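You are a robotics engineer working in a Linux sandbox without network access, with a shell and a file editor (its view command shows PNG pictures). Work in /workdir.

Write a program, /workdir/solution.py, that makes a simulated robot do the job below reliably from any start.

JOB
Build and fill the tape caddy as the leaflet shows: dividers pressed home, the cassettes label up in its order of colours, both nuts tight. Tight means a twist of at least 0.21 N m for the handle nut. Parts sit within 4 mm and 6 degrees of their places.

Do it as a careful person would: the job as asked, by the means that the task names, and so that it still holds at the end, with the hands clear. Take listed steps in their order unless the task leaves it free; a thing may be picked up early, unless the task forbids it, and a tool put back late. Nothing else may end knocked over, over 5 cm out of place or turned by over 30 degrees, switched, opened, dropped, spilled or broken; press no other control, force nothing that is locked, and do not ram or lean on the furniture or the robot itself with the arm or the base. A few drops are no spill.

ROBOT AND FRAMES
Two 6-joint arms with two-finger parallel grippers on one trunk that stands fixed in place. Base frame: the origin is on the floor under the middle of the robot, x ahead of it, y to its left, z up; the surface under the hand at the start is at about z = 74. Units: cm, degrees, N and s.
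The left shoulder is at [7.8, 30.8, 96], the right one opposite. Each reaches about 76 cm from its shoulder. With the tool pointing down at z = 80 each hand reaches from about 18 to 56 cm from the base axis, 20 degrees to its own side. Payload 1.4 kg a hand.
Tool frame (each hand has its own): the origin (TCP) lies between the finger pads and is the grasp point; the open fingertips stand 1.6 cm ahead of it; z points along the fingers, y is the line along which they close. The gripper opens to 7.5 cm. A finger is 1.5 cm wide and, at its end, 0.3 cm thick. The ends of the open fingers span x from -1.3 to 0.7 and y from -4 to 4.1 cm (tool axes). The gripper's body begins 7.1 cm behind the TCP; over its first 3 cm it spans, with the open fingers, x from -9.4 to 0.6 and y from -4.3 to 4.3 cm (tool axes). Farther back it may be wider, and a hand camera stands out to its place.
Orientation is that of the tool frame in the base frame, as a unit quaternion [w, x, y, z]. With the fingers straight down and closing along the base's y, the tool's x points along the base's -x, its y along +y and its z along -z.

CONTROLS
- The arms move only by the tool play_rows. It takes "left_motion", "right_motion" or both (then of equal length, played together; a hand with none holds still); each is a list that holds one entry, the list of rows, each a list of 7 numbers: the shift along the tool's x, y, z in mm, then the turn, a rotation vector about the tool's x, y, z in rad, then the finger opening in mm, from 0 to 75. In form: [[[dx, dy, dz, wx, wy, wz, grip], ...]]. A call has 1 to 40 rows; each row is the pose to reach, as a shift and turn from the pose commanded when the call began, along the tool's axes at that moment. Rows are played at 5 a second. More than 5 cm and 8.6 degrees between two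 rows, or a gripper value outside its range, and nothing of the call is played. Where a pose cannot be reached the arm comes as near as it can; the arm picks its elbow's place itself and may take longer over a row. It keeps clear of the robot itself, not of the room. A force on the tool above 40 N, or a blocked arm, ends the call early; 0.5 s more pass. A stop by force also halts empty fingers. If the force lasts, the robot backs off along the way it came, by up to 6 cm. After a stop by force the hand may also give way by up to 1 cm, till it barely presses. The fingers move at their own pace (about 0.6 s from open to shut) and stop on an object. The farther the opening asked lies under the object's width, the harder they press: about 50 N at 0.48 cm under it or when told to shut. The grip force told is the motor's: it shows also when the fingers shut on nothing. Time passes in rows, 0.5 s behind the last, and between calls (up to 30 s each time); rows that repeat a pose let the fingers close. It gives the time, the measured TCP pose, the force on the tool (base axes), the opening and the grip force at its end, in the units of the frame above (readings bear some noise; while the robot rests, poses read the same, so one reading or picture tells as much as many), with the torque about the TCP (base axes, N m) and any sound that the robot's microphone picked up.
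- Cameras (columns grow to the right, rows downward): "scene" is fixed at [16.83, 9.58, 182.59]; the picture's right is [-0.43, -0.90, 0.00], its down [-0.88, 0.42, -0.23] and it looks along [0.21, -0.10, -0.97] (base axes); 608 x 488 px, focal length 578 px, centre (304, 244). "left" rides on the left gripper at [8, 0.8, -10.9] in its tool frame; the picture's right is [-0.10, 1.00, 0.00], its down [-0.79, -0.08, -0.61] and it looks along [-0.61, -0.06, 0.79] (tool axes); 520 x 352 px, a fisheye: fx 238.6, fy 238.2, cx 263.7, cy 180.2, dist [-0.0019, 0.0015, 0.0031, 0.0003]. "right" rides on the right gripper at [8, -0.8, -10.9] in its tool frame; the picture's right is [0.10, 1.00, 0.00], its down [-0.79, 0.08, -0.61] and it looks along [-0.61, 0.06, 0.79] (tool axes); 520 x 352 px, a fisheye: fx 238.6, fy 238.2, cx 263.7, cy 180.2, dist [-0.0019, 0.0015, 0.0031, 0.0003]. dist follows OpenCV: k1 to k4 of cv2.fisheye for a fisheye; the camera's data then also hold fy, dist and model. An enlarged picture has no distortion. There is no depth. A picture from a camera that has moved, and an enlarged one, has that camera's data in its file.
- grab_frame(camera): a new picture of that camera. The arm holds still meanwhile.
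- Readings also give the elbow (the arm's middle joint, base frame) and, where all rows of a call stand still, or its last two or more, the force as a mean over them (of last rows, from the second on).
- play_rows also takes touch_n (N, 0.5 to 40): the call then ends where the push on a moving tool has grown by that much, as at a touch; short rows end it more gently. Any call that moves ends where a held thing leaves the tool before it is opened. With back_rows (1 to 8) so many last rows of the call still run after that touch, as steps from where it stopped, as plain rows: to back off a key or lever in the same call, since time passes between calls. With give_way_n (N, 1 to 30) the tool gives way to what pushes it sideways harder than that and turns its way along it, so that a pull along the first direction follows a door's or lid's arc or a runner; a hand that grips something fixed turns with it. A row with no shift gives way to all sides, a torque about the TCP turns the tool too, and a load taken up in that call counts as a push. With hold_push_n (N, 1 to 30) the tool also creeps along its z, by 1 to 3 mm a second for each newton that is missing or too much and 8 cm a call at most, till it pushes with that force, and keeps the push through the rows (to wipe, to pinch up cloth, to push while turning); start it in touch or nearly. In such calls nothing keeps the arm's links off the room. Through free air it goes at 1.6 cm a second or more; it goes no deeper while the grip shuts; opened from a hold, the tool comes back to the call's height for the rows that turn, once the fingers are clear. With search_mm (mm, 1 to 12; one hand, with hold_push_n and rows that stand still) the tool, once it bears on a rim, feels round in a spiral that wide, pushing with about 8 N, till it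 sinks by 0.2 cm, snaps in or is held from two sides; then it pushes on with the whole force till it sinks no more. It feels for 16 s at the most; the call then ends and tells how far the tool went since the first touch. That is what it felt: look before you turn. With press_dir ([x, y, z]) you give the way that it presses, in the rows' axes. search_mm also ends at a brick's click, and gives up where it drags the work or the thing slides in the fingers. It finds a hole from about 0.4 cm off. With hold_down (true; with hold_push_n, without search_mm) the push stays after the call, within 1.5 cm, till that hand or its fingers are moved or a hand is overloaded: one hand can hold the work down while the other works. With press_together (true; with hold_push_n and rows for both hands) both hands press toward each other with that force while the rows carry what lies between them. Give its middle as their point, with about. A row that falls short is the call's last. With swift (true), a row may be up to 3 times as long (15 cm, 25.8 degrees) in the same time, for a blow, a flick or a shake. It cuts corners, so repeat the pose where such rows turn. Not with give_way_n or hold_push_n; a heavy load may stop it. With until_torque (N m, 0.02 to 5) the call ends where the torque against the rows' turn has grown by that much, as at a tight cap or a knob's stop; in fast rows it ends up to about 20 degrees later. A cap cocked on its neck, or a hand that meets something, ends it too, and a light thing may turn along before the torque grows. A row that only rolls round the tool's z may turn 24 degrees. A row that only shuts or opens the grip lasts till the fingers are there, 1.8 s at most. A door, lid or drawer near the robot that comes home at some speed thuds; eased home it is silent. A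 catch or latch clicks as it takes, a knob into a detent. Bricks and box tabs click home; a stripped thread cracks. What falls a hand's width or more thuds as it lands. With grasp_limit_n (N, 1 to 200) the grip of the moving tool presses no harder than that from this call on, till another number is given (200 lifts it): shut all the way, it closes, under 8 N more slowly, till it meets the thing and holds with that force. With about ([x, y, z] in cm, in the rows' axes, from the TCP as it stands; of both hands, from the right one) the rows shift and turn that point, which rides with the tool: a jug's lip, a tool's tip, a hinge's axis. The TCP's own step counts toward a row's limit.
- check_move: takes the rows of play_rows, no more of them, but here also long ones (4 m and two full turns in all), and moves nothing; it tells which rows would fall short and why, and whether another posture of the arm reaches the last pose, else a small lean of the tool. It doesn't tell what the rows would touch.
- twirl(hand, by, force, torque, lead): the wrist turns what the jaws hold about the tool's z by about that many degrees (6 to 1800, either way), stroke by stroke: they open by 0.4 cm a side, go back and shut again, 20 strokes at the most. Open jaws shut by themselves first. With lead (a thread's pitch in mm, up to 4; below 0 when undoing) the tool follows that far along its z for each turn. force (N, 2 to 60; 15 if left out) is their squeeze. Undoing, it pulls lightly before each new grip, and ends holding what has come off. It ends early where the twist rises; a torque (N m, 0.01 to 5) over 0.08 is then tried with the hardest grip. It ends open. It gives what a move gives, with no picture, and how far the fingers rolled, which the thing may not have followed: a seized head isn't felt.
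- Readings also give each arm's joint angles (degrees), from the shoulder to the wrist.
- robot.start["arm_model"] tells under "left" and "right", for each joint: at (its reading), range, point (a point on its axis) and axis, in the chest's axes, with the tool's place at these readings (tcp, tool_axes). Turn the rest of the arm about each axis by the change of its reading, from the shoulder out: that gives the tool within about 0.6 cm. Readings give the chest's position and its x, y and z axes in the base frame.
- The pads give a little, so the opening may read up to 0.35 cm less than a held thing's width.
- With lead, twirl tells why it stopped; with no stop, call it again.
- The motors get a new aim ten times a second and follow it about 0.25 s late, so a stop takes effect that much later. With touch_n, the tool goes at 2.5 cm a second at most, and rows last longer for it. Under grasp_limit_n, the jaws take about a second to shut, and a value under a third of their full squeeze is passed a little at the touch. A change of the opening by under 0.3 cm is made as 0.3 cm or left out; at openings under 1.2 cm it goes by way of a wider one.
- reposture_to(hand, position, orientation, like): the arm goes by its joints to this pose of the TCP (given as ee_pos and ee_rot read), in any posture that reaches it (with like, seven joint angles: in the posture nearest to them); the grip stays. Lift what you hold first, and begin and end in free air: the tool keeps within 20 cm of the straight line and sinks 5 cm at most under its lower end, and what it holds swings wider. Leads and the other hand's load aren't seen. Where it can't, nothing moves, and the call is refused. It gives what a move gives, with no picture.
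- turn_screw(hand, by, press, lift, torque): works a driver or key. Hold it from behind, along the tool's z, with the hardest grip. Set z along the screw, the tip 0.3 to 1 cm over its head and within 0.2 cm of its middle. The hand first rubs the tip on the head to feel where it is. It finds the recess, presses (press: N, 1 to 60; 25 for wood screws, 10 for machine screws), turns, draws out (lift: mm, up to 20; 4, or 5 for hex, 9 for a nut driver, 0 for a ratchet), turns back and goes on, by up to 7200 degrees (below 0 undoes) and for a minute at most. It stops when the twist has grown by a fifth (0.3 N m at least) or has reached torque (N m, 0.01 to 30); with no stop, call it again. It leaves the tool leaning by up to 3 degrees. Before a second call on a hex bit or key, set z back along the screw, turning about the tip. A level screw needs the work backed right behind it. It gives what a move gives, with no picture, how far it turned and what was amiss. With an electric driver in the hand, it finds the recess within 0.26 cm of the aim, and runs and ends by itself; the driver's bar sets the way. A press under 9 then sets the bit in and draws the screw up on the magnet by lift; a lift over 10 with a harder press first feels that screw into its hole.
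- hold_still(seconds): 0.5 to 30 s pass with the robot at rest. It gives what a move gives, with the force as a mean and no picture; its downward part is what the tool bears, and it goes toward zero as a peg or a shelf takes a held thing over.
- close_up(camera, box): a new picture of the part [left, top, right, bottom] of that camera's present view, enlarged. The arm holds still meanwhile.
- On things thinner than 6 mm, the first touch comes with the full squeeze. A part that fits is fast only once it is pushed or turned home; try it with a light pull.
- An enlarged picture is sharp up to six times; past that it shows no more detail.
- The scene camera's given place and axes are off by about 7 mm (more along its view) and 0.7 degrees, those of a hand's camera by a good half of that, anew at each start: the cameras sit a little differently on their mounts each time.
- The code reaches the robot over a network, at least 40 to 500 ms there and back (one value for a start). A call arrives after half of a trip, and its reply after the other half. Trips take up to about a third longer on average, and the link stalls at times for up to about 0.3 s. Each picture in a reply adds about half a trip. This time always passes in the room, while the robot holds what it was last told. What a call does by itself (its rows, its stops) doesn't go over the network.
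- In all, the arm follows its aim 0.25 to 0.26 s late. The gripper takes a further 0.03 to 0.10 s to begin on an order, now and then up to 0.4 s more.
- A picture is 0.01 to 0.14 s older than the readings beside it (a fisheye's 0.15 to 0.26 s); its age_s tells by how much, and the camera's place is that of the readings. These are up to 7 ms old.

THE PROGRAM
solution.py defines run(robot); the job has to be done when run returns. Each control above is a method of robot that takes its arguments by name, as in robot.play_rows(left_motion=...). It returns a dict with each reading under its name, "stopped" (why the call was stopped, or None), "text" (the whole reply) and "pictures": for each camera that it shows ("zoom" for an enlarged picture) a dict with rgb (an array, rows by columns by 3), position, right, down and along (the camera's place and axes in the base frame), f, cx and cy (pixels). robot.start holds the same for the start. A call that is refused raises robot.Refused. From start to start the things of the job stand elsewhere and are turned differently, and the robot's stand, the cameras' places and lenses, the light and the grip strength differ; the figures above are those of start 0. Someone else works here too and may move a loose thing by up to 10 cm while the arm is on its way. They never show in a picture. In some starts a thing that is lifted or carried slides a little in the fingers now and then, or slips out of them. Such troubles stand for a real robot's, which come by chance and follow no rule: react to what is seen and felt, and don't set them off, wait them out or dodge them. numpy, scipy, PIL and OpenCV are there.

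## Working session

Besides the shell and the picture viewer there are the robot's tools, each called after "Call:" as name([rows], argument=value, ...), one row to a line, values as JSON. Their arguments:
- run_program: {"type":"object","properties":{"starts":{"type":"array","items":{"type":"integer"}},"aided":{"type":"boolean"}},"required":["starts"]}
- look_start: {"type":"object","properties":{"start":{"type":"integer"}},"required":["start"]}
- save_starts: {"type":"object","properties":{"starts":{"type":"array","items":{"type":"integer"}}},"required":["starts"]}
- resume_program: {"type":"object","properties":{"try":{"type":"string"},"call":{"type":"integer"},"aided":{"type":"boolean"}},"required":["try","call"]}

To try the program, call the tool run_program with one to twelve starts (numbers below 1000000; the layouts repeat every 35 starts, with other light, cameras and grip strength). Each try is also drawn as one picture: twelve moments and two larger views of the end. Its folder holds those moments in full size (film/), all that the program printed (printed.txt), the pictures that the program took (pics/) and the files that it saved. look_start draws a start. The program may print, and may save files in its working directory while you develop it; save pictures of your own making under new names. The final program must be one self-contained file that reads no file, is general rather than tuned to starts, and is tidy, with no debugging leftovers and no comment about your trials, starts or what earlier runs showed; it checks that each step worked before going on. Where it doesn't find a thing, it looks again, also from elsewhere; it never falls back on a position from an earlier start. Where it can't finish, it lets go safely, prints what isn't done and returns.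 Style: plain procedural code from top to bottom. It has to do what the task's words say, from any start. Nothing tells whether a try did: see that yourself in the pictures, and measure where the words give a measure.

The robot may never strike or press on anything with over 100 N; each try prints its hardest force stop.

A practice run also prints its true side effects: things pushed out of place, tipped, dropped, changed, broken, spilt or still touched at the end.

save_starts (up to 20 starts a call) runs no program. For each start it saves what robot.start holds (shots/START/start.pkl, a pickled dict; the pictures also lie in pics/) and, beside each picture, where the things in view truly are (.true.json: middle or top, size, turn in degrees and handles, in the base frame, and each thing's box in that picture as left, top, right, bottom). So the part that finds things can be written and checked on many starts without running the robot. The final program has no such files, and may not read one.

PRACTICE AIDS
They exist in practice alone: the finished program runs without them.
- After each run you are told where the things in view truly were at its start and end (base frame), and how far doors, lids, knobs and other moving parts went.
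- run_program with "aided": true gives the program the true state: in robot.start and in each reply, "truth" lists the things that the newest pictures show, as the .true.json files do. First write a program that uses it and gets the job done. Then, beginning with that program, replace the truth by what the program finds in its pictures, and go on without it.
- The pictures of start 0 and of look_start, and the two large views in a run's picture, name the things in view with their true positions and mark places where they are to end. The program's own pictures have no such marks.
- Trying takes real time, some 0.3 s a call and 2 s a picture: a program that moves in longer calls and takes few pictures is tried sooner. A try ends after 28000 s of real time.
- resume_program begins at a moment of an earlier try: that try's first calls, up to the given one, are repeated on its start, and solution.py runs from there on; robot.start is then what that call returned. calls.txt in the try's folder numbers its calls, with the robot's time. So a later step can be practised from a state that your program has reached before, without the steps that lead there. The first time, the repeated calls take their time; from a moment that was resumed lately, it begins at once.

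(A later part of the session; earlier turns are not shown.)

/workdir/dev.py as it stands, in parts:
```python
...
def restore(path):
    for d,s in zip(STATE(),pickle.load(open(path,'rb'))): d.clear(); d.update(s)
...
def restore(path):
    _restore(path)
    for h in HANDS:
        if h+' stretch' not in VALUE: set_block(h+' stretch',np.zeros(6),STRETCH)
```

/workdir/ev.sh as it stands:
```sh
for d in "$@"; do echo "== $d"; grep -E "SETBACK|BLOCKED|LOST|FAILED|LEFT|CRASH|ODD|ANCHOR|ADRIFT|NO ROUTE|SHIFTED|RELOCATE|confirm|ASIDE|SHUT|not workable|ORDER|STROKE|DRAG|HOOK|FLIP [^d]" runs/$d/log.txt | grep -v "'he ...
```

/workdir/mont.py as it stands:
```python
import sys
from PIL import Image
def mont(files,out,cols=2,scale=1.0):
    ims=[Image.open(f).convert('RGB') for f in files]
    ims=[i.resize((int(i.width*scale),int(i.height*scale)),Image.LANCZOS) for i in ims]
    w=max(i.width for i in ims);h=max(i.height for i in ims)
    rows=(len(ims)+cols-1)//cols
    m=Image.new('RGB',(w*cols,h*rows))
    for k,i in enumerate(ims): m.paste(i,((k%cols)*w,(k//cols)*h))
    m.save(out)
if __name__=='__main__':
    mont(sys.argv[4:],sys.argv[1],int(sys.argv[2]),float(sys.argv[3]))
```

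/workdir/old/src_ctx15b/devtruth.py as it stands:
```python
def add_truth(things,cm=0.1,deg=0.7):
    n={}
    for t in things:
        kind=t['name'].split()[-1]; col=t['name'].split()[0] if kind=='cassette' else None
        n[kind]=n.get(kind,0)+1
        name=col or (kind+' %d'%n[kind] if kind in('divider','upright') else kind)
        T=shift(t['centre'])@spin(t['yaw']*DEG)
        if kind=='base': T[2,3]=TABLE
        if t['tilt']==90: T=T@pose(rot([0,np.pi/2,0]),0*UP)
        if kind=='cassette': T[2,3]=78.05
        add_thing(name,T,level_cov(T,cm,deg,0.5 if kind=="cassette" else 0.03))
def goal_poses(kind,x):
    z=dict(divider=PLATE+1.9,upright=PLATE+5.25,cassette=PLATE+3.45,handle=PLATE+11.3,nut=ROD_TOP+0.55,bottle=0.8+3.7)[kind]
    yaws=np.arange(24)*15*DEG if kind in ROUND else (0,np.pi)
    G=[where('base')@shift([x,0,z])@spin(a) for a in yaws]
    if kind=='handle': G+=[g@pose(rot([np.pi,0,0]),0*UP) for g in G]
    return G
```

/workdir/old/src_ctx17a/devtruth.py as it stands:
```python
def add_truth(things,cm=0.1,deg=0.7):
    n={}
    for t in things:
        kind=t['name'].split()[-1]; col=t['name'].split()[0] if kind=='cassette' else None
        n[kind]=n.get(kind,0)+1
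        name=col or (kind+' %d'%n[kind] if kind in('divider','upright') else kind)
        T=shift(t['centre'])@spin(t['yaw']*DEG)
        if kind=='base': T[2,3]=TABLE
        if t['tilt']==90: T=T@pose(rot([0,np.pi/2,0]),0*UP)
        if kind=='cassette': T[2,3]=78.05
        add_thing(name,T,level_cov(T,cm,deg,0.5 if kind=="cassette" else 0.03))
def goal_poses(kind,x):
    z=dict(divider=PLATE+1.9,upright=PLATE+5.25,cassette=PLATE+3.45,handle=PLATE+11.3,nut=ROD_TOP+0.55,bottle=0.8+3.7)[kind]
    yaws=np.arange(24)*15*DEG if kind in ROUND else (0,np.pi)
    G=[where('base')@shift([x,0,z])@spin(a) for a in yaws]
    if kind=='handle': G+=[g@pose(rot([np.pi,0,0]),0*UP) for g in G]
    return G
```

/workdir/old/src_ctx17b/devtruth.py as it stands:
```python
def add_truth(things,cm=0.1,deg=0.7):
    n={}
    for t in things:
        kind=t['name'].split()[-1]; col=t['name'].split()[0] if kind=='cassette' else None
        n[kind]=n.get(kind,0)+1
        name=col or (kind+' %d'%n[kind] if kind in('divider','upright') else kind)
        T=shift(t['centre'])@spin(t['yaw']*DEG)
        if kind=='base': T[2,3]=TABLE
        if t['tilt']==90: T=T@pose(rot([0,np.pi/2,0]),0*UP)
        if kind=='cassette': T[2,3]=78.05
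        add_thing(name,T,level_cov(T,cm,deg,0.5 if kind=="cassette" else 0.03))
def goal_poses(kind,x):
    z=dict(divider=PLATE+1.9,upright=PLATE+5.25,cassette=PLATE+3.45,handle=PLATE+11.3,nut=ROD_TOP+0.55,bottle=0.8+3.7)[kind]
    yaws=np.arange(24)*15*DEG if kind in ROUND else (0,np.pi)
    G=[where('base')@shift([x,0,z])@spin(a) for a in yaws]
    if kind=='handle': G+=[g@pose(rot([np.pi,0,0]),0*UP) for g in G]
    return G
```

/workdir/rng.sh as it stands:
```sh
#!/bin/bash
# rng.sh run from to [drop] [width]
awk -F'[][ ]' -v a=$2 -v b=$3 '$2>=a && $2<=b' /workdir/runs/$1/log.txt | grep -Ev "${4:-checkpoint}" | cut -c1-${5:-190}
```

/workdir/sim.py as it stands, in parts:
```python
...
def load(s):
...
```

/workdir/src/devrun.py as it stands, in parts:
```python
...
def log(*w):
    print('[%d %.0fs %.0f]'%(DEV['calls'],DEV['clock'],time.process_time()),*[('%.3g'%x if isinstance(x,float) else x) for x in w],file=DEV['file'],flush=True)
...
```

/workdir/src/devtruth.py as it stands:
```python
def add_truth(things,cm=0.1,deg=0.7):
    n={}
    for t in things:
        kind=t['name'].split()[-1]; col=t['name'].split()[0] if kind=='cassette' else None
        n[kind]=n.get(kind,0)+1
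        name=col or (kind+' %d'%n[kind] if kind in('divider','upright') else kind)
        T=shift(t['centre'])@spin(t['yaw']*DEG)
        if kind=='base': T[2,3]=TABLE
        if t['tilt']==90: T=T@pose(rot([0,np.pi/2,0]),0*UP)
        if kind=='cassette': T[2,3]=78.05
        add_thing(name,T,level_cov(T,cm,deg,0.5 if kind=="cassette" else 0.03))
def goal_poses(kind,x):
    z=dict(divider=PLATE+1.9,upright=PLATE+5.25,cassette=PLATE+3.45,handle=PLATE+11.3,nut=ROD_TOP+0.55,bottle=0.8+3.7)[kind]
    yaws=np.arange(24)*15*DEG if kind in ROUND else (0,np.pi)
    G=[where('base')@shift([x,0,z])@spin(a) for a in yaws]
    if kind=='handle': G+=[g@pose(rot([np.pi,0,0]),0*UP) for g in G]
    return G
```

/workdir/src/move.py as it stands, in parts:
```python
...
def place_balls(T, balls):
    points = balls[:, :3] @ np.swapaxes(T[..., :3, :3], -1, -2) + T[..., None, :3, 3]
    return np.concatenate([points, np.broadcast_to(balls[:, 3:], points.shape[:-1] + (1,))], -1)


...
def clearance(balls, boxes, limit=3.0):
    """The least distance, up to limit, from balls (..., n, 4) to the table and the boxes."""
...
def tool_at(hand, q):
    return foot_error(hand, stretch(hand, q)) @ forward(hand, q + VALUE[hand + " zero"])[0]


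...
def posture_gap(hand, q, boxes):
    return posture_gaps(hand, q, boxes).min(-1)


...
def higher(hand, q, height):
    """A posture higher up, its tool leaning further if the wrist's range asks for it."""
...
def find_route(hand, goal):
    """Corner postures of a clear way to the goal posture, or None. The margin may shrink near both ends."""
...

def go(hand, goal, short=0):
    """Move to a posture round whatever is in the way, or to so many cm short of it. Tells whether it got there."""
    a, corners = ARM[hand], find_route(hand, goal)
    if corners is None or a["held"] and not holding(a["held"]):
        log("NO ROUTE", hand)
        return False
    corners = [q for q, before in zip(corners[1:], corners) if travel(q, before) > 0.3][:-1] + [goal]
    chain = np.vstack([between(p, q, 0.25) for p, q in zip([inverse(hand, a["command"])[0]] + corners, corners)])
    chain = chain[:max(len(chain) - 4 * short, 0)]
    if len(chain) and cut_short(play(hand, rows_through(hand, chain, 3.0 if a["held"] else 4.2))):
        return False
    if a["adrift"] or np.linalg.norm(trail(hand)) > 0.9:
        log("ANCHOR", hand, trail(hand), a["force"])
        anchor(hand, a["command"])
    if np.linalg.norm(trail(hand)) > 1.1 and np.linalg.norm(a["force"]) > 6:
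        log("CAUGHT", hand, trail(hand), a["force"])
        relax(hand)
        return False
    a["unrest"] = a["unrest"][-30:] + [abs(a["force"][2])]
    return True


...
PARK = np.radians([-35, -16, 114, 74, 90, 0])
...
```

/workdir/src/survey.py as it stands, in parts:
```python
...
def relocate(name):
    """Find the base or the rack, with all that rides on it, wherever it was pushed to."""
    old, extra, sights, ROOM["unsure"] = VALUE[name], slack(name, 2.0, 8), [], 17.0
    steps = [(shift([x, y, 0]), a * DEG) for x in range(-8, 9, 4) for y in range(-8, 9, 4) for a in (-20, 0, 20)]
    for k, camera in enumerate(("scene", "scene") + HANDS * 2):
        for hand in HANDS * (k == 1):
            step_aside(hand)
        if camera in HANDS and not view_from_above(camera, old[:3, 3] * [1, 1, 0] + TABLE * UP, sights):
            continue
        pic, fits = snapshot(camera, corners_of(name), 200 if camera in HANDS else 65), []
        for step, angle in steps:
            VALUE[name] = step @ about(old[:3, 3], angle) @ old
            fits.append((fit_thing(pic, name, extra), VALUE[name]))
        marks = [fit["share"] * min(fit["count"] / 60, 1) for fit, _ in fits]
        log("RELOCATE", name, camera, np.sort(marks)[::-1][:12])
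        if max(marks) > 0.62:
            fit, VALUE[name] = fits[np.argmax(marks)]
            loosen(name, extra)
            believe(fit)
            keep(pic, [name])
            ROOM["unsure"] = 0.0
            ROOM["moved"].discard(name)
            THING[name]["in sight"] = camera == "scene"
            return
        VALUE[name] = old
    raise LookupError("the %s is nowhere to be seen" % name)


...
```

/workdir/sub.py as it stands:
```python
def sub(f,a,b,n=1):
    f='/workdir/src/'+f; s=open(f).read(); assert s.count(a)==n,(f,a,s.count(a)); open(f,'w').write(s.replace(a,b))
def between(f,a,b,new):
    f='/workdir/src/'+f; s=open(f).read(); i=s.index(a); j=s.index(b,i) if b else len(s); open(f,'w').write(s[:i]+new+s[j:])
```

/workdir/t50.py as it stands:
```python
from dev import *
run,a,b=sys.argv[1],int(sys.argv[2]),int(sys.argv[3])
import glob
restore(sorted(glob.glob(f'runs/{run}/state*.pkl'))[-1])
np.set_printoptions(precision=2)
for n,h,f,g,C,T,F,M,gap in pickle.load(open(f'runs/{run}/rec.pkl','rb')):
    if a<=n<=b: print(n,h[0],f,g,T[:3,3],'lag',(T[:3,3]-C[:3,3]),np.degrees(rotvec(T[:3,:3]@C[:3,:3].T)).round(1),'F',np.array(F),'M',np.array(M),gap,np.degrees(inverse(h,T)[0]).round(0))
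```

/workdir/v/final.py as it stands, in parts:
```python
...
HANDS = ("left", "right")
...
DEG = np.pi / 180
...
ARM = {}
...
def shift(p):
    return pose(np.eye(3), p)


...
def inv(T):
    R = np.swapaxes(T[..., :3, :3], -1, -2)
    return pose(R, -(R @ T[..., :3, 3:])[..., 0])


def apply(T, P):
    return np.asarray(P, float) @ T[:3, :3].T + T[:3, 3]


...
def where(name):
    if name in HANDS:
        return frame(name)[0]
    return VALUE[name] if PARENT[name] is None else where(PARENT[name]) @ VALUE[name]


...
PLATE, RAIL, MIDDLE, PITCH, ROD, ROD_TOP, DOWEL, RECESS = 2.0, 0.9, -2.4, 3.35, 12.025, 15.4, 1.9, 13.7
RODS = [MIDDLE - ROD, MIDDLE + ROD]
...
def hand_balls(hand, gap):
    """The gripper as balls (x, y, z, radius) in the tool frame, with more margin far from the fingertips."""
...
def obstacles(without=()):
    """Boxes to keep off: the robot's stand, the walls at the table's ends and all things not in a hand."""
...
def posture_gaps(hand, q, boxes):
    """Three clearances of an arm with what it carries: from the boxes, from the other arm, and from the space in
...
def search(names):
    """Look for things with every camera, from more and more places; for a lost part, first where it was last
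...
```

```bash
cd /workdir && ls runs/052_start34/o06[89]* runs/052_start34/o070*; python mont.py v/m.jpg 2 1 runs/052_start34/o0705.jpg runs/052_start34/o0707.jpg; cat > e.py <<'EOF'
exec(open('dev.py').read())
restore('runs/052_start34/state0704.pkl')
print(where('base')[:3].round(2)); print([apply(where('base'),[x,0,ROD_TOP]) for x in RODS]); print(where('right')[:3].round(2))
print(posture_gaps('right',ARM['right']['joints'][None],obstacles()))
ARM['right']['grip']=74
print(posture_gaps('right',ARM['right']['joints'][None],obstacles()))
print([apply(inv(where('right'))@where('base'),[x,0,ROD_TOP]) for x in RODS])
EOF
python e.py
```

```text
runs/052_start34/o0680.jpg
runs/052_start34/o0681.jpg
runs/052_start34/o0682.jpg
runs/052_start34/o0684.jpg
runs/052_start34/o0685.jpg
runs/052_start34/o0705.jpg
runs/052_start34/o0707.jpg
runs/052_start34/o0708.jpg
runs/052_start34/o0709.jpg
[[ 0.1  -1.   -0.   57.76]
 [ 1.    0.1   0.   -4.35]
 [-0.   -0.    1.   74.01]]
[array([ 56.353, -18.703,  89.416]), array([58.703,  5.232, 89.408])]
[[ -0.48   0.11   0.87  55.08]
 [  0.06   0.99  -0.1  -15.24]
 [ -0.88   0.    -0.48  88.79]]
[[1.016 6.229 3.   ]]
[[-0.072  6.229  3.   ]]
[array([-1.354, -3.296,  1.157]), array([-1.132, 20.751,  0.812])]
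```

```bash
cd /workdir && cat > e.py <<'EOF'
from sub import *
sub('move.py','''def go(hand, goal, short=0):
    """Move to a posture round whatever is in the way, or to so many cm short of it. Tells whether it got there."""
    a, corners = ARM[hand], find_route(hand, goal)
''','''def fingers_free(hand, q):
    """Whether the fingers can go to the opening asked of them in this posture without sweeping into anything."""
    a = ARM[hand]
    if a["held"] or abs(a["grip"] / 10 - a["gap"]) < 0.6:
        return True
    sweep = np.vstack([hand_balls(hand, round(gap, 1)) for gap in np.linspace(a["gap"], a["grip"] / 10, 8)])
    return clearance(place_balls(tool_at(hand, q), sweep), obstacles()) > 1.3


def go(hand, goal, short=0):
    """Move to a posture round whatever is in the way, or to so many cm short of it. Tells whether it got there."""
    a = ARM[hand]
    if not fingers_free(hand, a["joints"]):
        above = [q for q in (higher(hand, a["joints"], h) for h in (4, 9, 15)) if fingers_free(hand, q)]
        opening, a["grip"] = a["grip"], float(np.clip(10 * a["gap"], 0, 75))
        if not any(go(hand, q) for q in above + [PARK] if posture_gap(hand, q, obstacles()) > 1.2):
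            return False
        a["grip"] = opening
    corners = find_route(hand, goal)
''')
sub('survey.py','''    steps = [(shift([x, y, 0]), a * DEG) for x in range(-8, 9, 4) for y in range(-8, 9, 4) for a in (-20, 0, 20)]
    for k, camera in enumerate(("scene", "scene") + HANDS * 2):
        for hand in HANDS * (k == 1):
''','''    for k, camera in enumerate(("scene", "scene") + HANDS * 2 + ("scene",)):
        span = range(-8, 9, 4) if k < 6 else range(-24, 25, 4)
        steps = [(shift([x, y, 0]), a * DEG) for x in span for y in span for a in (-20, 0, 20)]
        for hand in HANDS * (k in (1, 6)):
''')
EOF
python e.py; grep -n '"grip"\]' src/{fit,screw,act,drag,job,survey}.py | cut -c1-150; ./ev.sh 052_start26 | cut -c1-160 | tail -40
```

```text
src/fit.py:31:    ARM[other(hand)]["grip"] = 75.0
src/screw.py:31:    slope = LEAD / (2 * np.pi) * (ARM[hand]["grip"] == 0)
src/screw.py:60:    ARM[hand]["grip"], planned, top = 46.0, tool(first), VALUE[name][2, 3]
src/act.py:132:    a["grip"] = 10 * opening
src/act.py:133:    tips = np.array([(0, s * a["grip"] / 20, 1.5) for s in (-1, 1)])
src/act.py:144:        if not workable(hand, where(name) @ G, PICK_PATH, name, a["grip"] / 10):
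== 052_start26
[39 97s 8] confirm leaflet True
[94 184s 34] ORDER ok missing []
[94 184s 34] SHUT IN divider 2
[94 184s 35] ASIDE PLAN divider 2 []
[95 184s 38] ASIDE PLAN divider 2 [('right', 3.8, [48.0, -28.5, 74.7])]
[997 1582s 182] play_rows ODD {'stopped': 'stopped in row 11 (left hand): the held thing left the tool'}
[998 1583s 182] reposture_to ODD {'heard': 'thud'}
[999 1584s 182] LOST orange
[999 1584s 182] SETBACK pick
[1113 1823s 263] confirm orange False
[1135 1858s 279] FAILED orange
[1203 1998s 327] FAILED orange
[1245 2092s 356] confirm orange False
[1272 2146s 374] FAILED orange
[1341 2287s 424] FAILED orange
[1341 2287s 424] LEFT ['orange']
```

```bash
cd /workdir && ./rng.sh 052_start26 982 1000 "guesses|holes|track scene" 170 | head -40; python t50.py 052_start26 985 1001; ls runs/052_start26/o09[89]* runs/052_start26/o100*; ls runs/052_start26/pics | grep -E "^(99[0-9]|100[0-5])"
```

```text
[982 1559s 179] track right base share 0.929 84 surprise 1.61 [-0.07 -0.08 -0.04 -0.08  0.09  0.01] 
[983 1559s 179] inspected purple right [0.93 0.25 0.93 0.25 0.96 0.26] 50 [ 0.26  0.03  0.01 -0.1  -0.1   0.03]
[983 1559s 179] track right purple share 0.96 50 surprise 1.78 [ 0.1   0.02  0.   -0.27 -0.53  0.27] 
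[983 1559s 179] DONE purple
[983 1559s 179] checkpoint 
[984 1559s 181] COST 1.98
[984 1559s 181] PLAN orange 0 [('left', 1.7, [49.9, -10.1, 79.5])]
[987 1566s 182] track left orange share 0.97 66 surprise 2.4 [ 0.14 -0.04  0.01 -0.05 -0.04  0.26] 
[987 1566s 182] track left rack share 0.924 66 surprise 4.28 [ 0.02 -0.02 -0.06  0.1   0.11  0.01] 
[987 1566s 182] track left upright 2 share 0.837 49 surprise 0.985 [ 0.03  0.03  0.03  0.05 -0.03 -0.02] 
[987 1566s 182] track left blue share 0.958 48 surprise 0.602 [-0.03  0.    0.   -0.06  0.35  0.05] 
[987 1566s 182] track left green share 0.962 26 surprise 0.137 [ 0.01  0.    0.01 -0.01  0.01 -0.05] 
[987 1566s 182] track left yellow share 0.857 42 surprise 1.88 [-0.   -0.03  0.05 -0.1   0.   -0.05] 
[987 1566s 182] track left black share 0.848 66 surprise 1.27 [0.01 0.02 0.02 0.01 0.01 0.04] 
[987 1566s 182] track left red share 0.909 44 surprise 0.294 [ 0.    0.01  0.   -0.01  0.05  0.08] 
[989 1569s 182] track left orange share 0.976 124 surprise 0.299 [-0.02 -0.    0.    0.03 -0.01 -0.1 ] 
[989 1569s 182] track left rack share 1 75 surprise 1.24 [ 0.02  0.01 -0.01  0.08 -0.   -0.02] 
[989 1569s 182] track left upright 2 share 0.762 42 surprise 1.48 [ 0.02 -0.02 -0.02 -0.05 -0.03 -0.09] 
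[989 1569s 182] track left green share 0.875 32 surprise 0.314 [-0.   -0.01 -0.   -0.    0.04 -0.06] 
[990 1571s 182] settled 1 0.111 [-1.4  0.7  0.2]
[995 1577s 182] track left orange share 0.951 163 surprise 9.24 [-0.15  0.02  0.    0.17  0.09 -0.35] 
[995 1577s 182] settled 0 0.0733 [ 0.  -0.3  1. ]
[996 1579s 182] gripped orange 1.67 1.7
[997 1582s 182] play_rows ODD {'stopped': 'stopped in row 11 (left hand): the held thing left the tool; the commanded pose is now the measured one'}
[998 1583s 182] reposture_to ODD {'heard': 'thud'}
[999 1584s 182] LOST orange
[999 1584s 182] SETBACK pick
985 l go reach [36.42 20.67 91.06] lag [-0.23 -0.    0.13] [-0.   0.5 -0.2] F [-0.3  0.  -0.1] M [0.   0.03 0.01] 2.59 [ 20. -12. 138.  14.  98.  10.]
988 l go reach [36.02 20.98 84.84] lag [-0.19  0.04 -0.03] [-0.1  0.3 -0.2] F [-0.4  0.7  1.1] M [ 0.03  0.01 -0.01] 2.59 [ 20.  -4. 148.  -4.  98.  10.]
990 l nudge settle [36.14 20.98 84.72] lag [-0.22  0.09 -0.17] [ 0.   0.7 -0.2] F [-1.4  0.7  0.2] M [0.02 0.03 0.01] 2.59 [ 19.  -4. 148.  -4.  98.  10.]
991 l nudge close_in [36.24 20.88 83.9 ] lag [-0.21  0.07 -0.07] [ 0.   0.4 -0. ] F [ 1.2  0.5 -0.1] M [-0.01  0.02  0.  ] 2.59 [ 20.  -2. 149.  -8.  99.  11.]
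992 l nudge close_in [36.39 20.91 82.78] lag [-0.04  0.09 -0.04] [-0.  -0.1  0.3] F [ 0.  -0.4  1.1] M [0.01 0.01 0.  ] 2.59 [ 20.   1. 150. -12.  99.  11.]
993 l nudge close_in [36.16 20.86 81.66] lag [-0.1   0.06 -0.09] [-0.1  0.3  0.3] F [0.2 0.4 1. ] M [ 0.04  0.01 -0.03] 2.59 [ 20.   3. 151. -14.  98.  11.]
994 l nudge close_in [36.17 20.84 80.78] lag [-0.14  0.01  0.04] [-0.1  0.3  0.3] F [ 0.  -0.3  1. ] M [ 0.02  0.04 -0.01] 2.59 [ 20.   5. 152. -18.  98.  11.]
996 l set_grip grip [36.22 20.87 80.75] lag [-0.09  0.04  0.01] [-0.   0.2  0.3] F [-0.27  0.13  0.21] M [-0.01 -0.04  0.  ] 1.67 [ 20.   6. 152. -18.  98.  10.]
997 l rise pick [36.23 20.88 89.01] lag [-0.04  0.01 -0.17] [-0.1 -0.  -0. ] F [ 0.1 -0.7 -1. ] M [ 0.   -0.06  0.  ] 1.08 [ 20. -11. 142.   8.  98.  10.]
1001 l go reach [32.76 20.76 90.11] lag [0.05 0.07 0.04] [ 0.3 -0.4 -0.1] F [-0.9 -0.8  0.3] M [ 0.   -0.04  0.  ] 7.48 [ 12. -10. 134.  29.  82.  16.]
runs/052_start26/o0980.jpg
runs/052_start26/o0982.jpg
runs/052_start26/o0983.jpg
runs/052_start26/o0984.jpg
runs/052_start26/o0986.jpg
runs/052_start26/o0987.jpg
runs/052_start26/o0989.jpg
runs/052_start26/o0995.jpg
runs/052_start26/o1000.jpg
runs/052_start26/o1002.jpg
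runs/052_start26/o1004.jpg
runs/052_start26/o1009.jpg
1002_zoom.json
1002_zoom.png
991_zoom.json
991_zoom.png
997_zoom.json
997_zoom.png
```

```bash
cd /workdir && python mont.py v/m.jpg 3 0.9 runs/052_start26/o0987.jpg runs/052_start26/o0995.jpg runs/052_start26/o1000.jpg runs/052_start26/o1002.jpg runs/052_start26/o1004.jpg runs/052_start26/o1009.jpg
```

```text
(no output)
```

View /workdir/v/m.jpg

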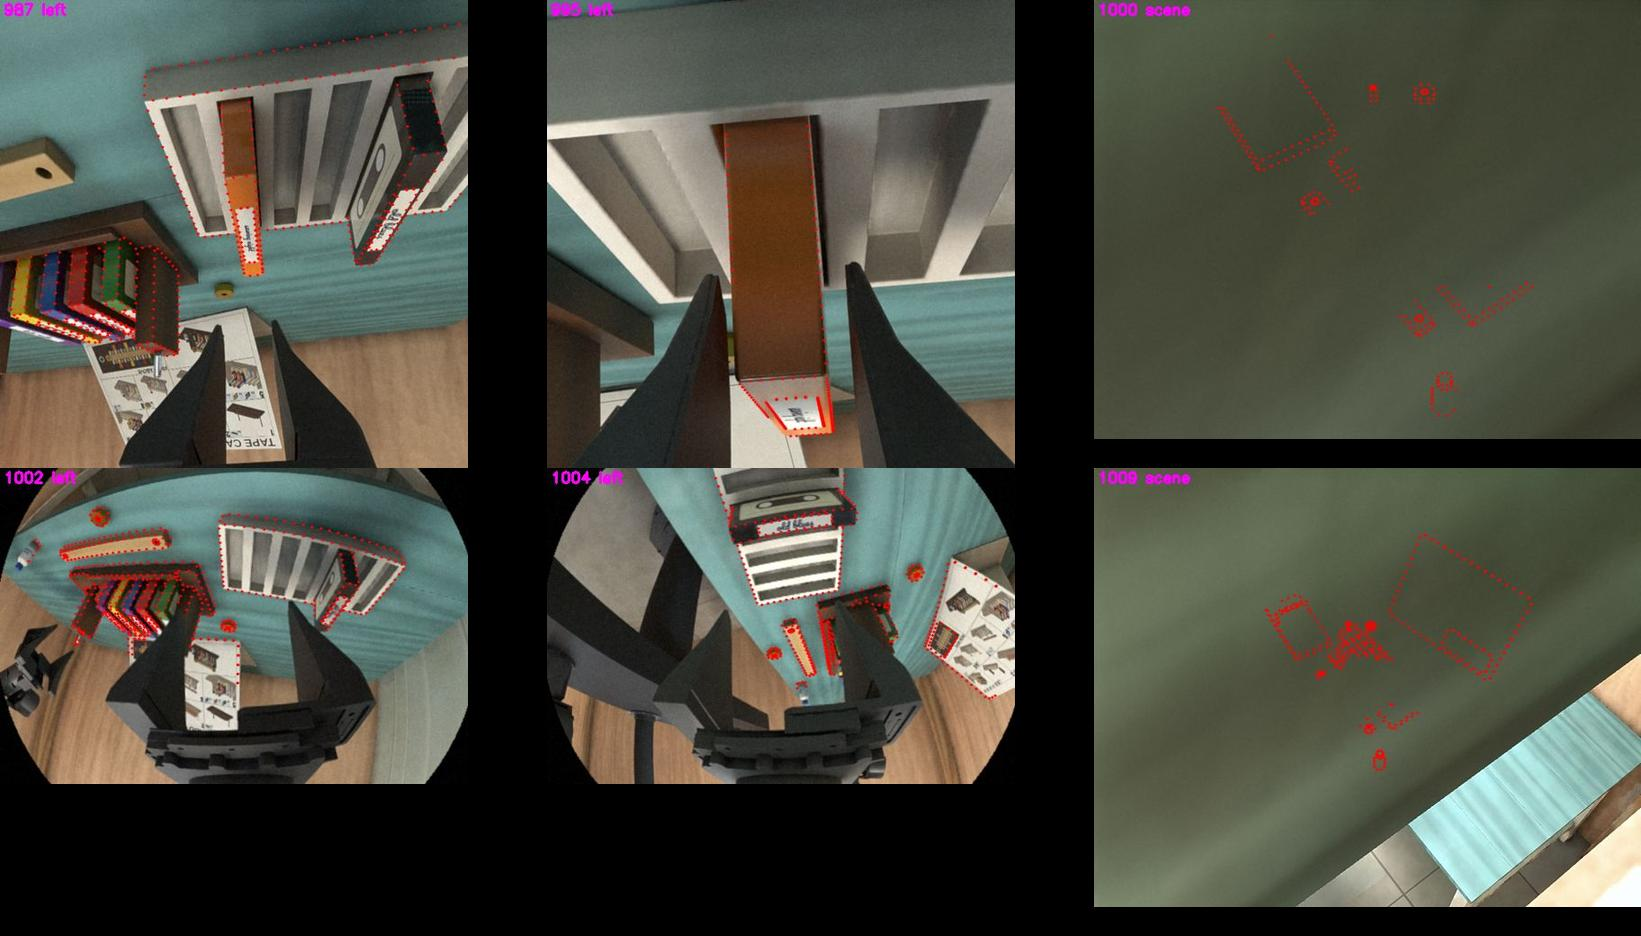

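```bash
cd /workdir && cat > slips.py <<'EOF'
import re,glob,pickle,numpy as np,sys
np.set_printoptions(precision=1,suppress=True,linewidth=200)
rows=[]
for d in sorted(glob.glob('runs/0[3-9]*')):
    try: L=open(d+'/log.txt').read().splitlines(); rec=pickle.load(open(d+'/rec.pkl','rb'))
    except Exception: continue
    if not L or not L[0].startswith(('[0','[1 ','[2 ','[3 ','[4 ','[5 ','[6 ')): continue
    R={r[0]:r for r in rec}
    for i,l in enumerate(L):
        if 'held thing left' in l:
            n=int(l[1:].split()[0]); name=None; land=None
            for m in L[i:]:
                if name is None and ' LOST ' in m: name=m.split(' LOST ')[1].strip()
                if name and ' gripped '+name in m:
                    k=int(m[1:].split()[0]); land=R[k][5][:3,3] if k in R else None; break
            if n in R and name: rows.append((name.split()[0] if name[-1].isdigit() or name in('handle','bottle') else 'cassette',d[5:],n,R[n][2],R[n][5][:3,3],land,re.search(r'row (\d+)',l) and re.search(r'row (\d+)',l)[1]))
for r in sorted(rows,key=lambda r:r[0]): print(*r[:4],'row',r[6],r[4],'->',None if r[5] is None else (r[5]-r[4]))
EOF
python slips.py
```

```text
bottle 035_start53 1807 rise row 7 [ 55.  -18.2  81.9] -> [-0.4  0.1 -3.5]
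bottle 039_start75 1802 go row 13 [ 57.3 -35.6 109.9] -> [  7.7   3.9 -31.3]
bottle 040_start84 1976 go row 11 [ 57.  -36.  101.6] -> [ 11.6  -9.5 -25.7]
bottle 040_start88 1857 rise row 7 [ 55.1 -18.4  81.9] -> [ 0.1  0.6 -2.1]
bottle 043_start30 1728 go row 9 [ 48.2 -20.4  83.1] -> [ -6.2 -11.8  -5.3]
bottle 052_start55 1916 go row 8 [ 75.4 -24.3 100.1] -> None
cassette 031_start54 645 rise row 9 [37.9 26.7 87. ] -> [-0.3 -0.  -5.7]
cassette 035_start53 817 rise row 11 [41.2 50.  90. ] -> [-0.4  0.  -8.7]
cassette 035_start53 1052 rise row 9 [40.1 53.3 87.1] -> [-1.1 -0.1 -6.7]
cassette 035_start53 1074 rise row 7 [39.1 52.9 85.5] -> [ 0.9  0.4 -5. ]
cassette 036_start42 753 rise row 10 [40.3 38.2 89.2] -> [-5.1 -1.  -8. ]
cassette 036_start42 820 rise row 8 [35.3 37.2 87.2] -> [ 2.   0.3 -5.7]
cassette 036_start50 1024 go row 5 [40.6 23.4 94.9] -> [ -3.8   3.1 -14.5]
cassette 036_start51 693 rise row 9 [39.6 26.3 87. ] -> [-0.5  0.  -4.5]
cassette 036_start52 1026 rise row 7 [38.6 28.5 86.5] -> [-2.2 -0.2 -4.5]
cassette 040_start81 1386 rise row 9 [40.3 41.2 87. ] -> [-0.9 -0.1 -5.2]
cassette 040_start84 1137 rise row 11 [33.4 21.5 88.5] -> [-1.7 -0.  -7.1]
cassette 043_start21 1118 rise row 6 [42.8 47.  85.5] -> [ 0.5  0.4 -4.5]
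cassette 043_start30 1090 rise row 7 [39.  44.7 85.5] -> [ 0.5 -0.1 -5.3]
cassette 052_start26 997 rise row 11 [36.2 20.9 89. ] -> None
cassette 052_start32 1028 rise row 9 [34.5 41.9 87.8] -> [-0.6 -0.2 -5.6]
divider 031_start40 438 go row 16 [ 70.7 -42.9 111.4] -> [ -1.1  -2.7 -35.9]
divider 031_start43 205 rise row 7 [35.3  0.8 82. ] -> [-0.1 -0.  -3.4]
divider 036_start37 748 go row 10 [ 51.7 -11.4  96.5] -> [ -3.6  -4.2 -20.1]
divider 036_start41 161 go row 4 [ 37.5 -40.6  85.1] -> [-1.9 -1.5 -7.3]
divider 036_start41 194 nudge row 5 [47.4  0.1 82.2] -> None
divider 036_start41 852 go row 27 [36.6  7.9 84.6] -> [-2.6 -5.1 -8.6]
divider 036_start51 61 rise row 7 [ 50.6 -29.9  79.6] -> [-0.2 -0.7 -3.3]
divider 036_start52 301 go row 4 [48.2  1.2 87.2] -> [-1.3 -0.6 -7.4]
divider 039_start73 413 nudge row 5 [50.1 -7.1 81.5] -> [-3.  -0.  -1.7]
divider 040_start107 457 go row 24 [ 42.8 -26.1 105.9] -> [  0.   18.9 -30.3]
divider 040_start84 374 go row 10 [ 31.1 -15.5  96.5] -> [  5.9  -5.7 -19.8]
divider 040_start85 237 go row 14 [ 35.9 -19.2  82.7] -> [ 3.   8.5 -6.5]
divider 040_start88 272 go row 7 [42.6 17.9 89.4] -> [ -6.8   2.1 -12. ]
divider 040_start88 419 go row 25 [ 58.6 -34.5  92.9] -> [  4.2  -1.5 -16.6]
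divider 041_start108 460 go row 14 [ 53.8 -22.3  90.3] -> [  8.4   7.6 -14.7]
divider 041_start109 308 go row 11 [ 44.1 -50.6  87.5] -> [  5.4  -2.6 -10. ]
divider 041_start114 256 go row 7 [46.6  3.3 84.1] -> None
divider 041_start116 407 go row 4 [ 50.7 -24.8  83.5] -> [-2.2  1.2 -8.1]
divider 041_start118 166 go row 5 [ 32.8 -44.1  83.4] -> [ 1.1 -1.1 -7.4]
divider 041_start118 226 nudge row 4 [49.6  0.4 81.5] -> [ 0.2  1.4 -2.2]
divider 041_start119 313 nudge row 5 [47.1 -9.1 81.5] -> [ 0.2  0.3 -1.7]
divider 042_start114 92 go row 12 [ 50.6   6.1 112.3] -> [-17.1 -22.9 -36.8]
divider 042_start114 307 go row 4 [45.7  3.8 88.3] -> [ 1.2  3.  -9.8]
divider 042_start114 360 go row 22 [ 34.3 -23.   88.3] -> [ -8.1  -6.1 -12.4]
divider 042_start121 373 go row 9 [ 50.6 -19.1  93.1] -> [ -0.9  -3.8 -15.9]
divider 043_start21 410 go row 9 [ 42.  -41.3  94.7] -> [ -0.    9.6 -18.8]
divider 043_start28 397 nudge row 5 [ 48.4 -11.9  80.5] -> [-0.4 -4.   0.2]
divider 043_start31 239 go row 9 [51.   4.1 99.5] -> [ -0.5   1.8 -20.7]
divider 043_start31 422 go row 6 [ 37.1 -31.8  87.5] -> [ -0.5  -3.4 -11.4]
divider 052_start32 434 go row 21 [ 41.5 -22.3  88.6] -> [ -0.6   5.2 -11.5]
divider 052_start45 188 go row 8 [ 37.9 -18.4  85.1] -> [ 1.  -1.4 -9.8]
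divider 052_start55 372 go row 3 [ 39.  -13.8  87.1] -> [-0.1 -5.  -9.7]
divider 052_start55 640 go row 26 [ 52.6 -25.8  97.8] -> [ -6.9  10.1 -20.3]
divider 052_start64 248 rise row 7 [ 43.9 -30.8  79.8] -> [-1.   0.1 -3.5]
divider 052_start64 276 go row 26 [32.1 -7.8 90. ] -> [ -2.   -2.2 -14.2]
handle 035_start35 1179 go row 7 [37.6 -3.1 91. ] -> [ -4.1  -3.  -14.9]
handle 039_start73 1147 rise row 7 [34.9 -0.5 79.5] -> [ 0.9  0.1 -3.5]
handle 040_start81 1840 go row 4 [61.5 45.3 82.5] -> [ 0.8  0.1 -7. ]
nut 031_start40 1284 rise row 6 [61.9 27.  79.3] -> [-0.2 -0.4 -2.8]
nut 031_start54 70 go row 23 [ 48.9 -31.4  97.8] -> [  0.    0.5 -21.5]
nut 035_start45 1285 go row 3 [57.1 28.6 82.6] -> [ 0.6  1.9 -6.3]
nut 035_start53 1546 rise row 6 [62.7 15.8 79. ] -> [ 1.5  0.8 -3.1]
nut 036_start38 1322 rise row 7 [66.8  3.1 79.6] -> [-0.3  0.5 -3.4]
nut 040_start84 1482 rise row 7 [46.8 25.1 79.1] -> [-0.2 -0.6 -3.2]
nut 041_start108 1401 go row 18 [ 54.9  -7.4 112.3] -> [  6.8 -10.3 -36.4]
nut 041_start109 1488 go row 10 [ 33.8 -10.1  78.8] -> [-0.8  1.7 -2.5]
nut 041_start116 1535 go row 5 [54.7 55.4 83.1] -> [-3.8  7.9 -7.1]
nut 042_start144 1413 go row 13 [ 43.4  -6.1 101.1] -> [-12.8   3.3 -24.8]
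nut 043_start29 1369 go row 8 [66.3 12.2 93.9] -> None
nut 052_start45 1499 go row 6 [51.8 27.3 89.7] -> [ -7.9  -1.9 -14.4]
upright 031_start43 626 go row 7 [ 65.1 -29.5 102.1] -> [-10.4   1.4 -22.9]
upright 040_start107 765 go row 15 [ 58.5 -10.7 112.8] -> [ 10.5  -0.4 -35.3]
upright 040_start85 604 go row 6 [ 49.2 -39.2  97.6] -> [  7.5   0.7 -20.9]
upright 041_start111 611 sink row 6 [45.  13.6 92.7] -> [ 4.8 -1.4 -7.2]
upright 043_start30 652 sink row 6 [51.6 15.  91.9] -> [-2.6 -0.2 -6.4]
upright 052_start33 668 rise row 6 [66.8 -0.1 86.9] -> [-0.4  1.9 -3.6]
upright 052_start64 675 sink row 4 [47.2  8.2 92.7] -> [ 0.4 -1.  -7.3]
```

```bash
cd /workdir && ./ev.sh 052_start55 052_start60 | grep -v "RELOCATE\|STROKE" | cut -c1-150 | awk '/HOOK.*None/{n++; next} {print}' | tail -75
```

```text
[46 92s 15] ORDER ok missing []
[46 92s 20] ASIDE PLAN divider 3 [('right', 3.8, [42.0, -45.0, 74.7])]
[73 137s 27] DRAG 9.62 4.5 -3 ('left', array([[-0.57,  0.15,  0.81, 61.02],
[88 166s 43] ASIDE PLAN handle [('left', 2.6, [55.5, 34.5, 74.8])]
[114 221s 49] DRAG 9.62 2.5 0 ('left', array([[-0.5 ,  0.01,  0.87, 56.77],
[134 277s 67] LOST divider 5
[134 277s 67] SETBACK pick
[140 290s 71] confirm divider 5 True
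[215 417s 79] BLOCKED divider 5 1.16
[372 673s 91] play_rows ODD {'stopped': 'stopped in row 3 (right hand): the held thing left the tool'}
[374 675s 91] NO ROUTE right
[374 675s 91] LOST divider 6
[374 675s 91] SETBACK fit
[380 685s 94] confirm divider 6 True
[640 1099s 118] play_rows ODD {'stopped': 'stopped in row 26 (right hand): the held thing left the tool', 'heard': 'thud'}
[644 1109s 118] NO ROUTE right
[644 1109s 118] LOST divider 1
[644 1109s 118] SETBACK fit
[650 1120s 121] confirm divider 1 True
[884 1474s 142] BLOCKED green 0.261
[1916 3094s 207] play_rows ODD {'stopped': 'stopped in row 8 (right hand): the held thing left the tool', 'heard': 'thud'}
[1918 3096s 207] NO ROUTE right
[1918 3096s 207] LOST bottle
[1923 3111s 210] FAILED bottle
[1923 3111s 210] LOST bottle
[1928 3123s 214] FAILED bottle
[1928 3123s 214] LOST bottle
[1934 3135s 217] confirm bottle True
[1934 3135s 218] FAILED bottle
[1934 3135s 218] LOST bottle
[1941 3152s 221] confirm bottle True
[1941 3152s 223] FAILED bottle
[1941 3152s 223] LOST bottle
[1941 3152s 223] LEFT ['bottle']
== 052_start60
[43 69s 14] ORDER ok missing []
[43 69s 20] ASIDE PLAN divider 1 [('right', 6.0, [40.5, -33.0, 74.7])]
[50 85s 24] ASIDE PLAN divider 1 [('right', 6.0, [40.5, -33.0, 74.7])]
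[77 118s 30] ASIDE PLAN divider 2 [('right', 3.8, [54.0, -48.0, 74.7])]
[110 160s 36] DRAG 9.62 4.5 3 ('right', array([[-0.58,  0.03,  0.82, 62.21],
[125 186s 52] ASIDE PLAN upright 1 [('right', 5.6, [61.5, -24.0, 75.0])]
[156 241s 58] ASIDE PLAN upright 1 [('right', 5.6, [61.5, -24.0, 75.0])]
[184 273s 64] ASIDE PLAN upright 1 [('right', 5.6, [61.5, -24.0, 75.0])]
[211 302s 70] ASIDE PLAN upright 1 [('right', 5.6, [61.5, -24.0, 75.0])]
[240 333s 76] ASIDE PLAN upright 1 [('right', 5.6, [61.5, -24.0, 75.0])]
[265 359s 81] ASIDE PLAN upright 1 [('right', 5.6, [61.5, -24.0, 75.0])]
[290 386s 87] ASIDE PLAN upright 1 [('right', 5.6, [61.5, -24.0, 75.0])]
[317 414s 93] ASIDE PLAN upright 1 [('right', 5.6, [61.5, -24.0, 75.0])]
[343 442s 98] ASIDE PLAN upright 1 [('right', 5.6, [61.5, -24.0, 75.0])]
[671 891s 130] NO ROUTE right
[671 891s 131] NO ROUTE right
[672 891s 131] SETBACK fit
[726 961s 135] BLOCKED divider 1 1.2
[784 1032s 141] ANCHOR right [ 1.07 -0.55 -0.61] [-2.4  1.8 -0.1]
[938 1239s 160] ASIDE PLAN upright 1 [('right', 5.6, [40.5, -37.5, 75.0])]
[965 1276s 167] ASIDE PLAN nut 2 [('left', 2.9, [39.0, 46.5, 74.8])]
[992 1317s 172] DRAG -14.4 4.5 3 ('left', array([[-0.7 ,  0.16,  0.7 , 62.02],
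[1007 1342s 189] DRAG 9.62 2.5 3 ('right', array([[ -0.71,   0.02,   0.71,  57.28],
[1912 2579s 264] play_rows ODD {'heard': 'thud'}
[1929 2604s 267] SETBACK pick
[1933 2608s 269] LOST nut 2
[1933 2608s 269] SETBACK pick
[1941 2624s 272] confirm nut 2 True
[1941 2624s 273] FAILED nut 2
[1941 2624s 273] LOST nut 2
[1947 2636s 276] confirm nut 2 True
[1947 2636s 280] FAILED nut 2
[1947 2636s 280] LOST nut 2
[1953 2651s 282] confirm nut 2 True
[1953 2651s 287] FAILED nut 2
[1953 2651s 287] LOST nut 2
[1960 2668s 290] confirm nut 2 True
[1960 2668s 294] FAILED nut 2
[1960 2668s 294] LOST nut 2
[1960 2668s 294] LEFT ['nut 2']
```

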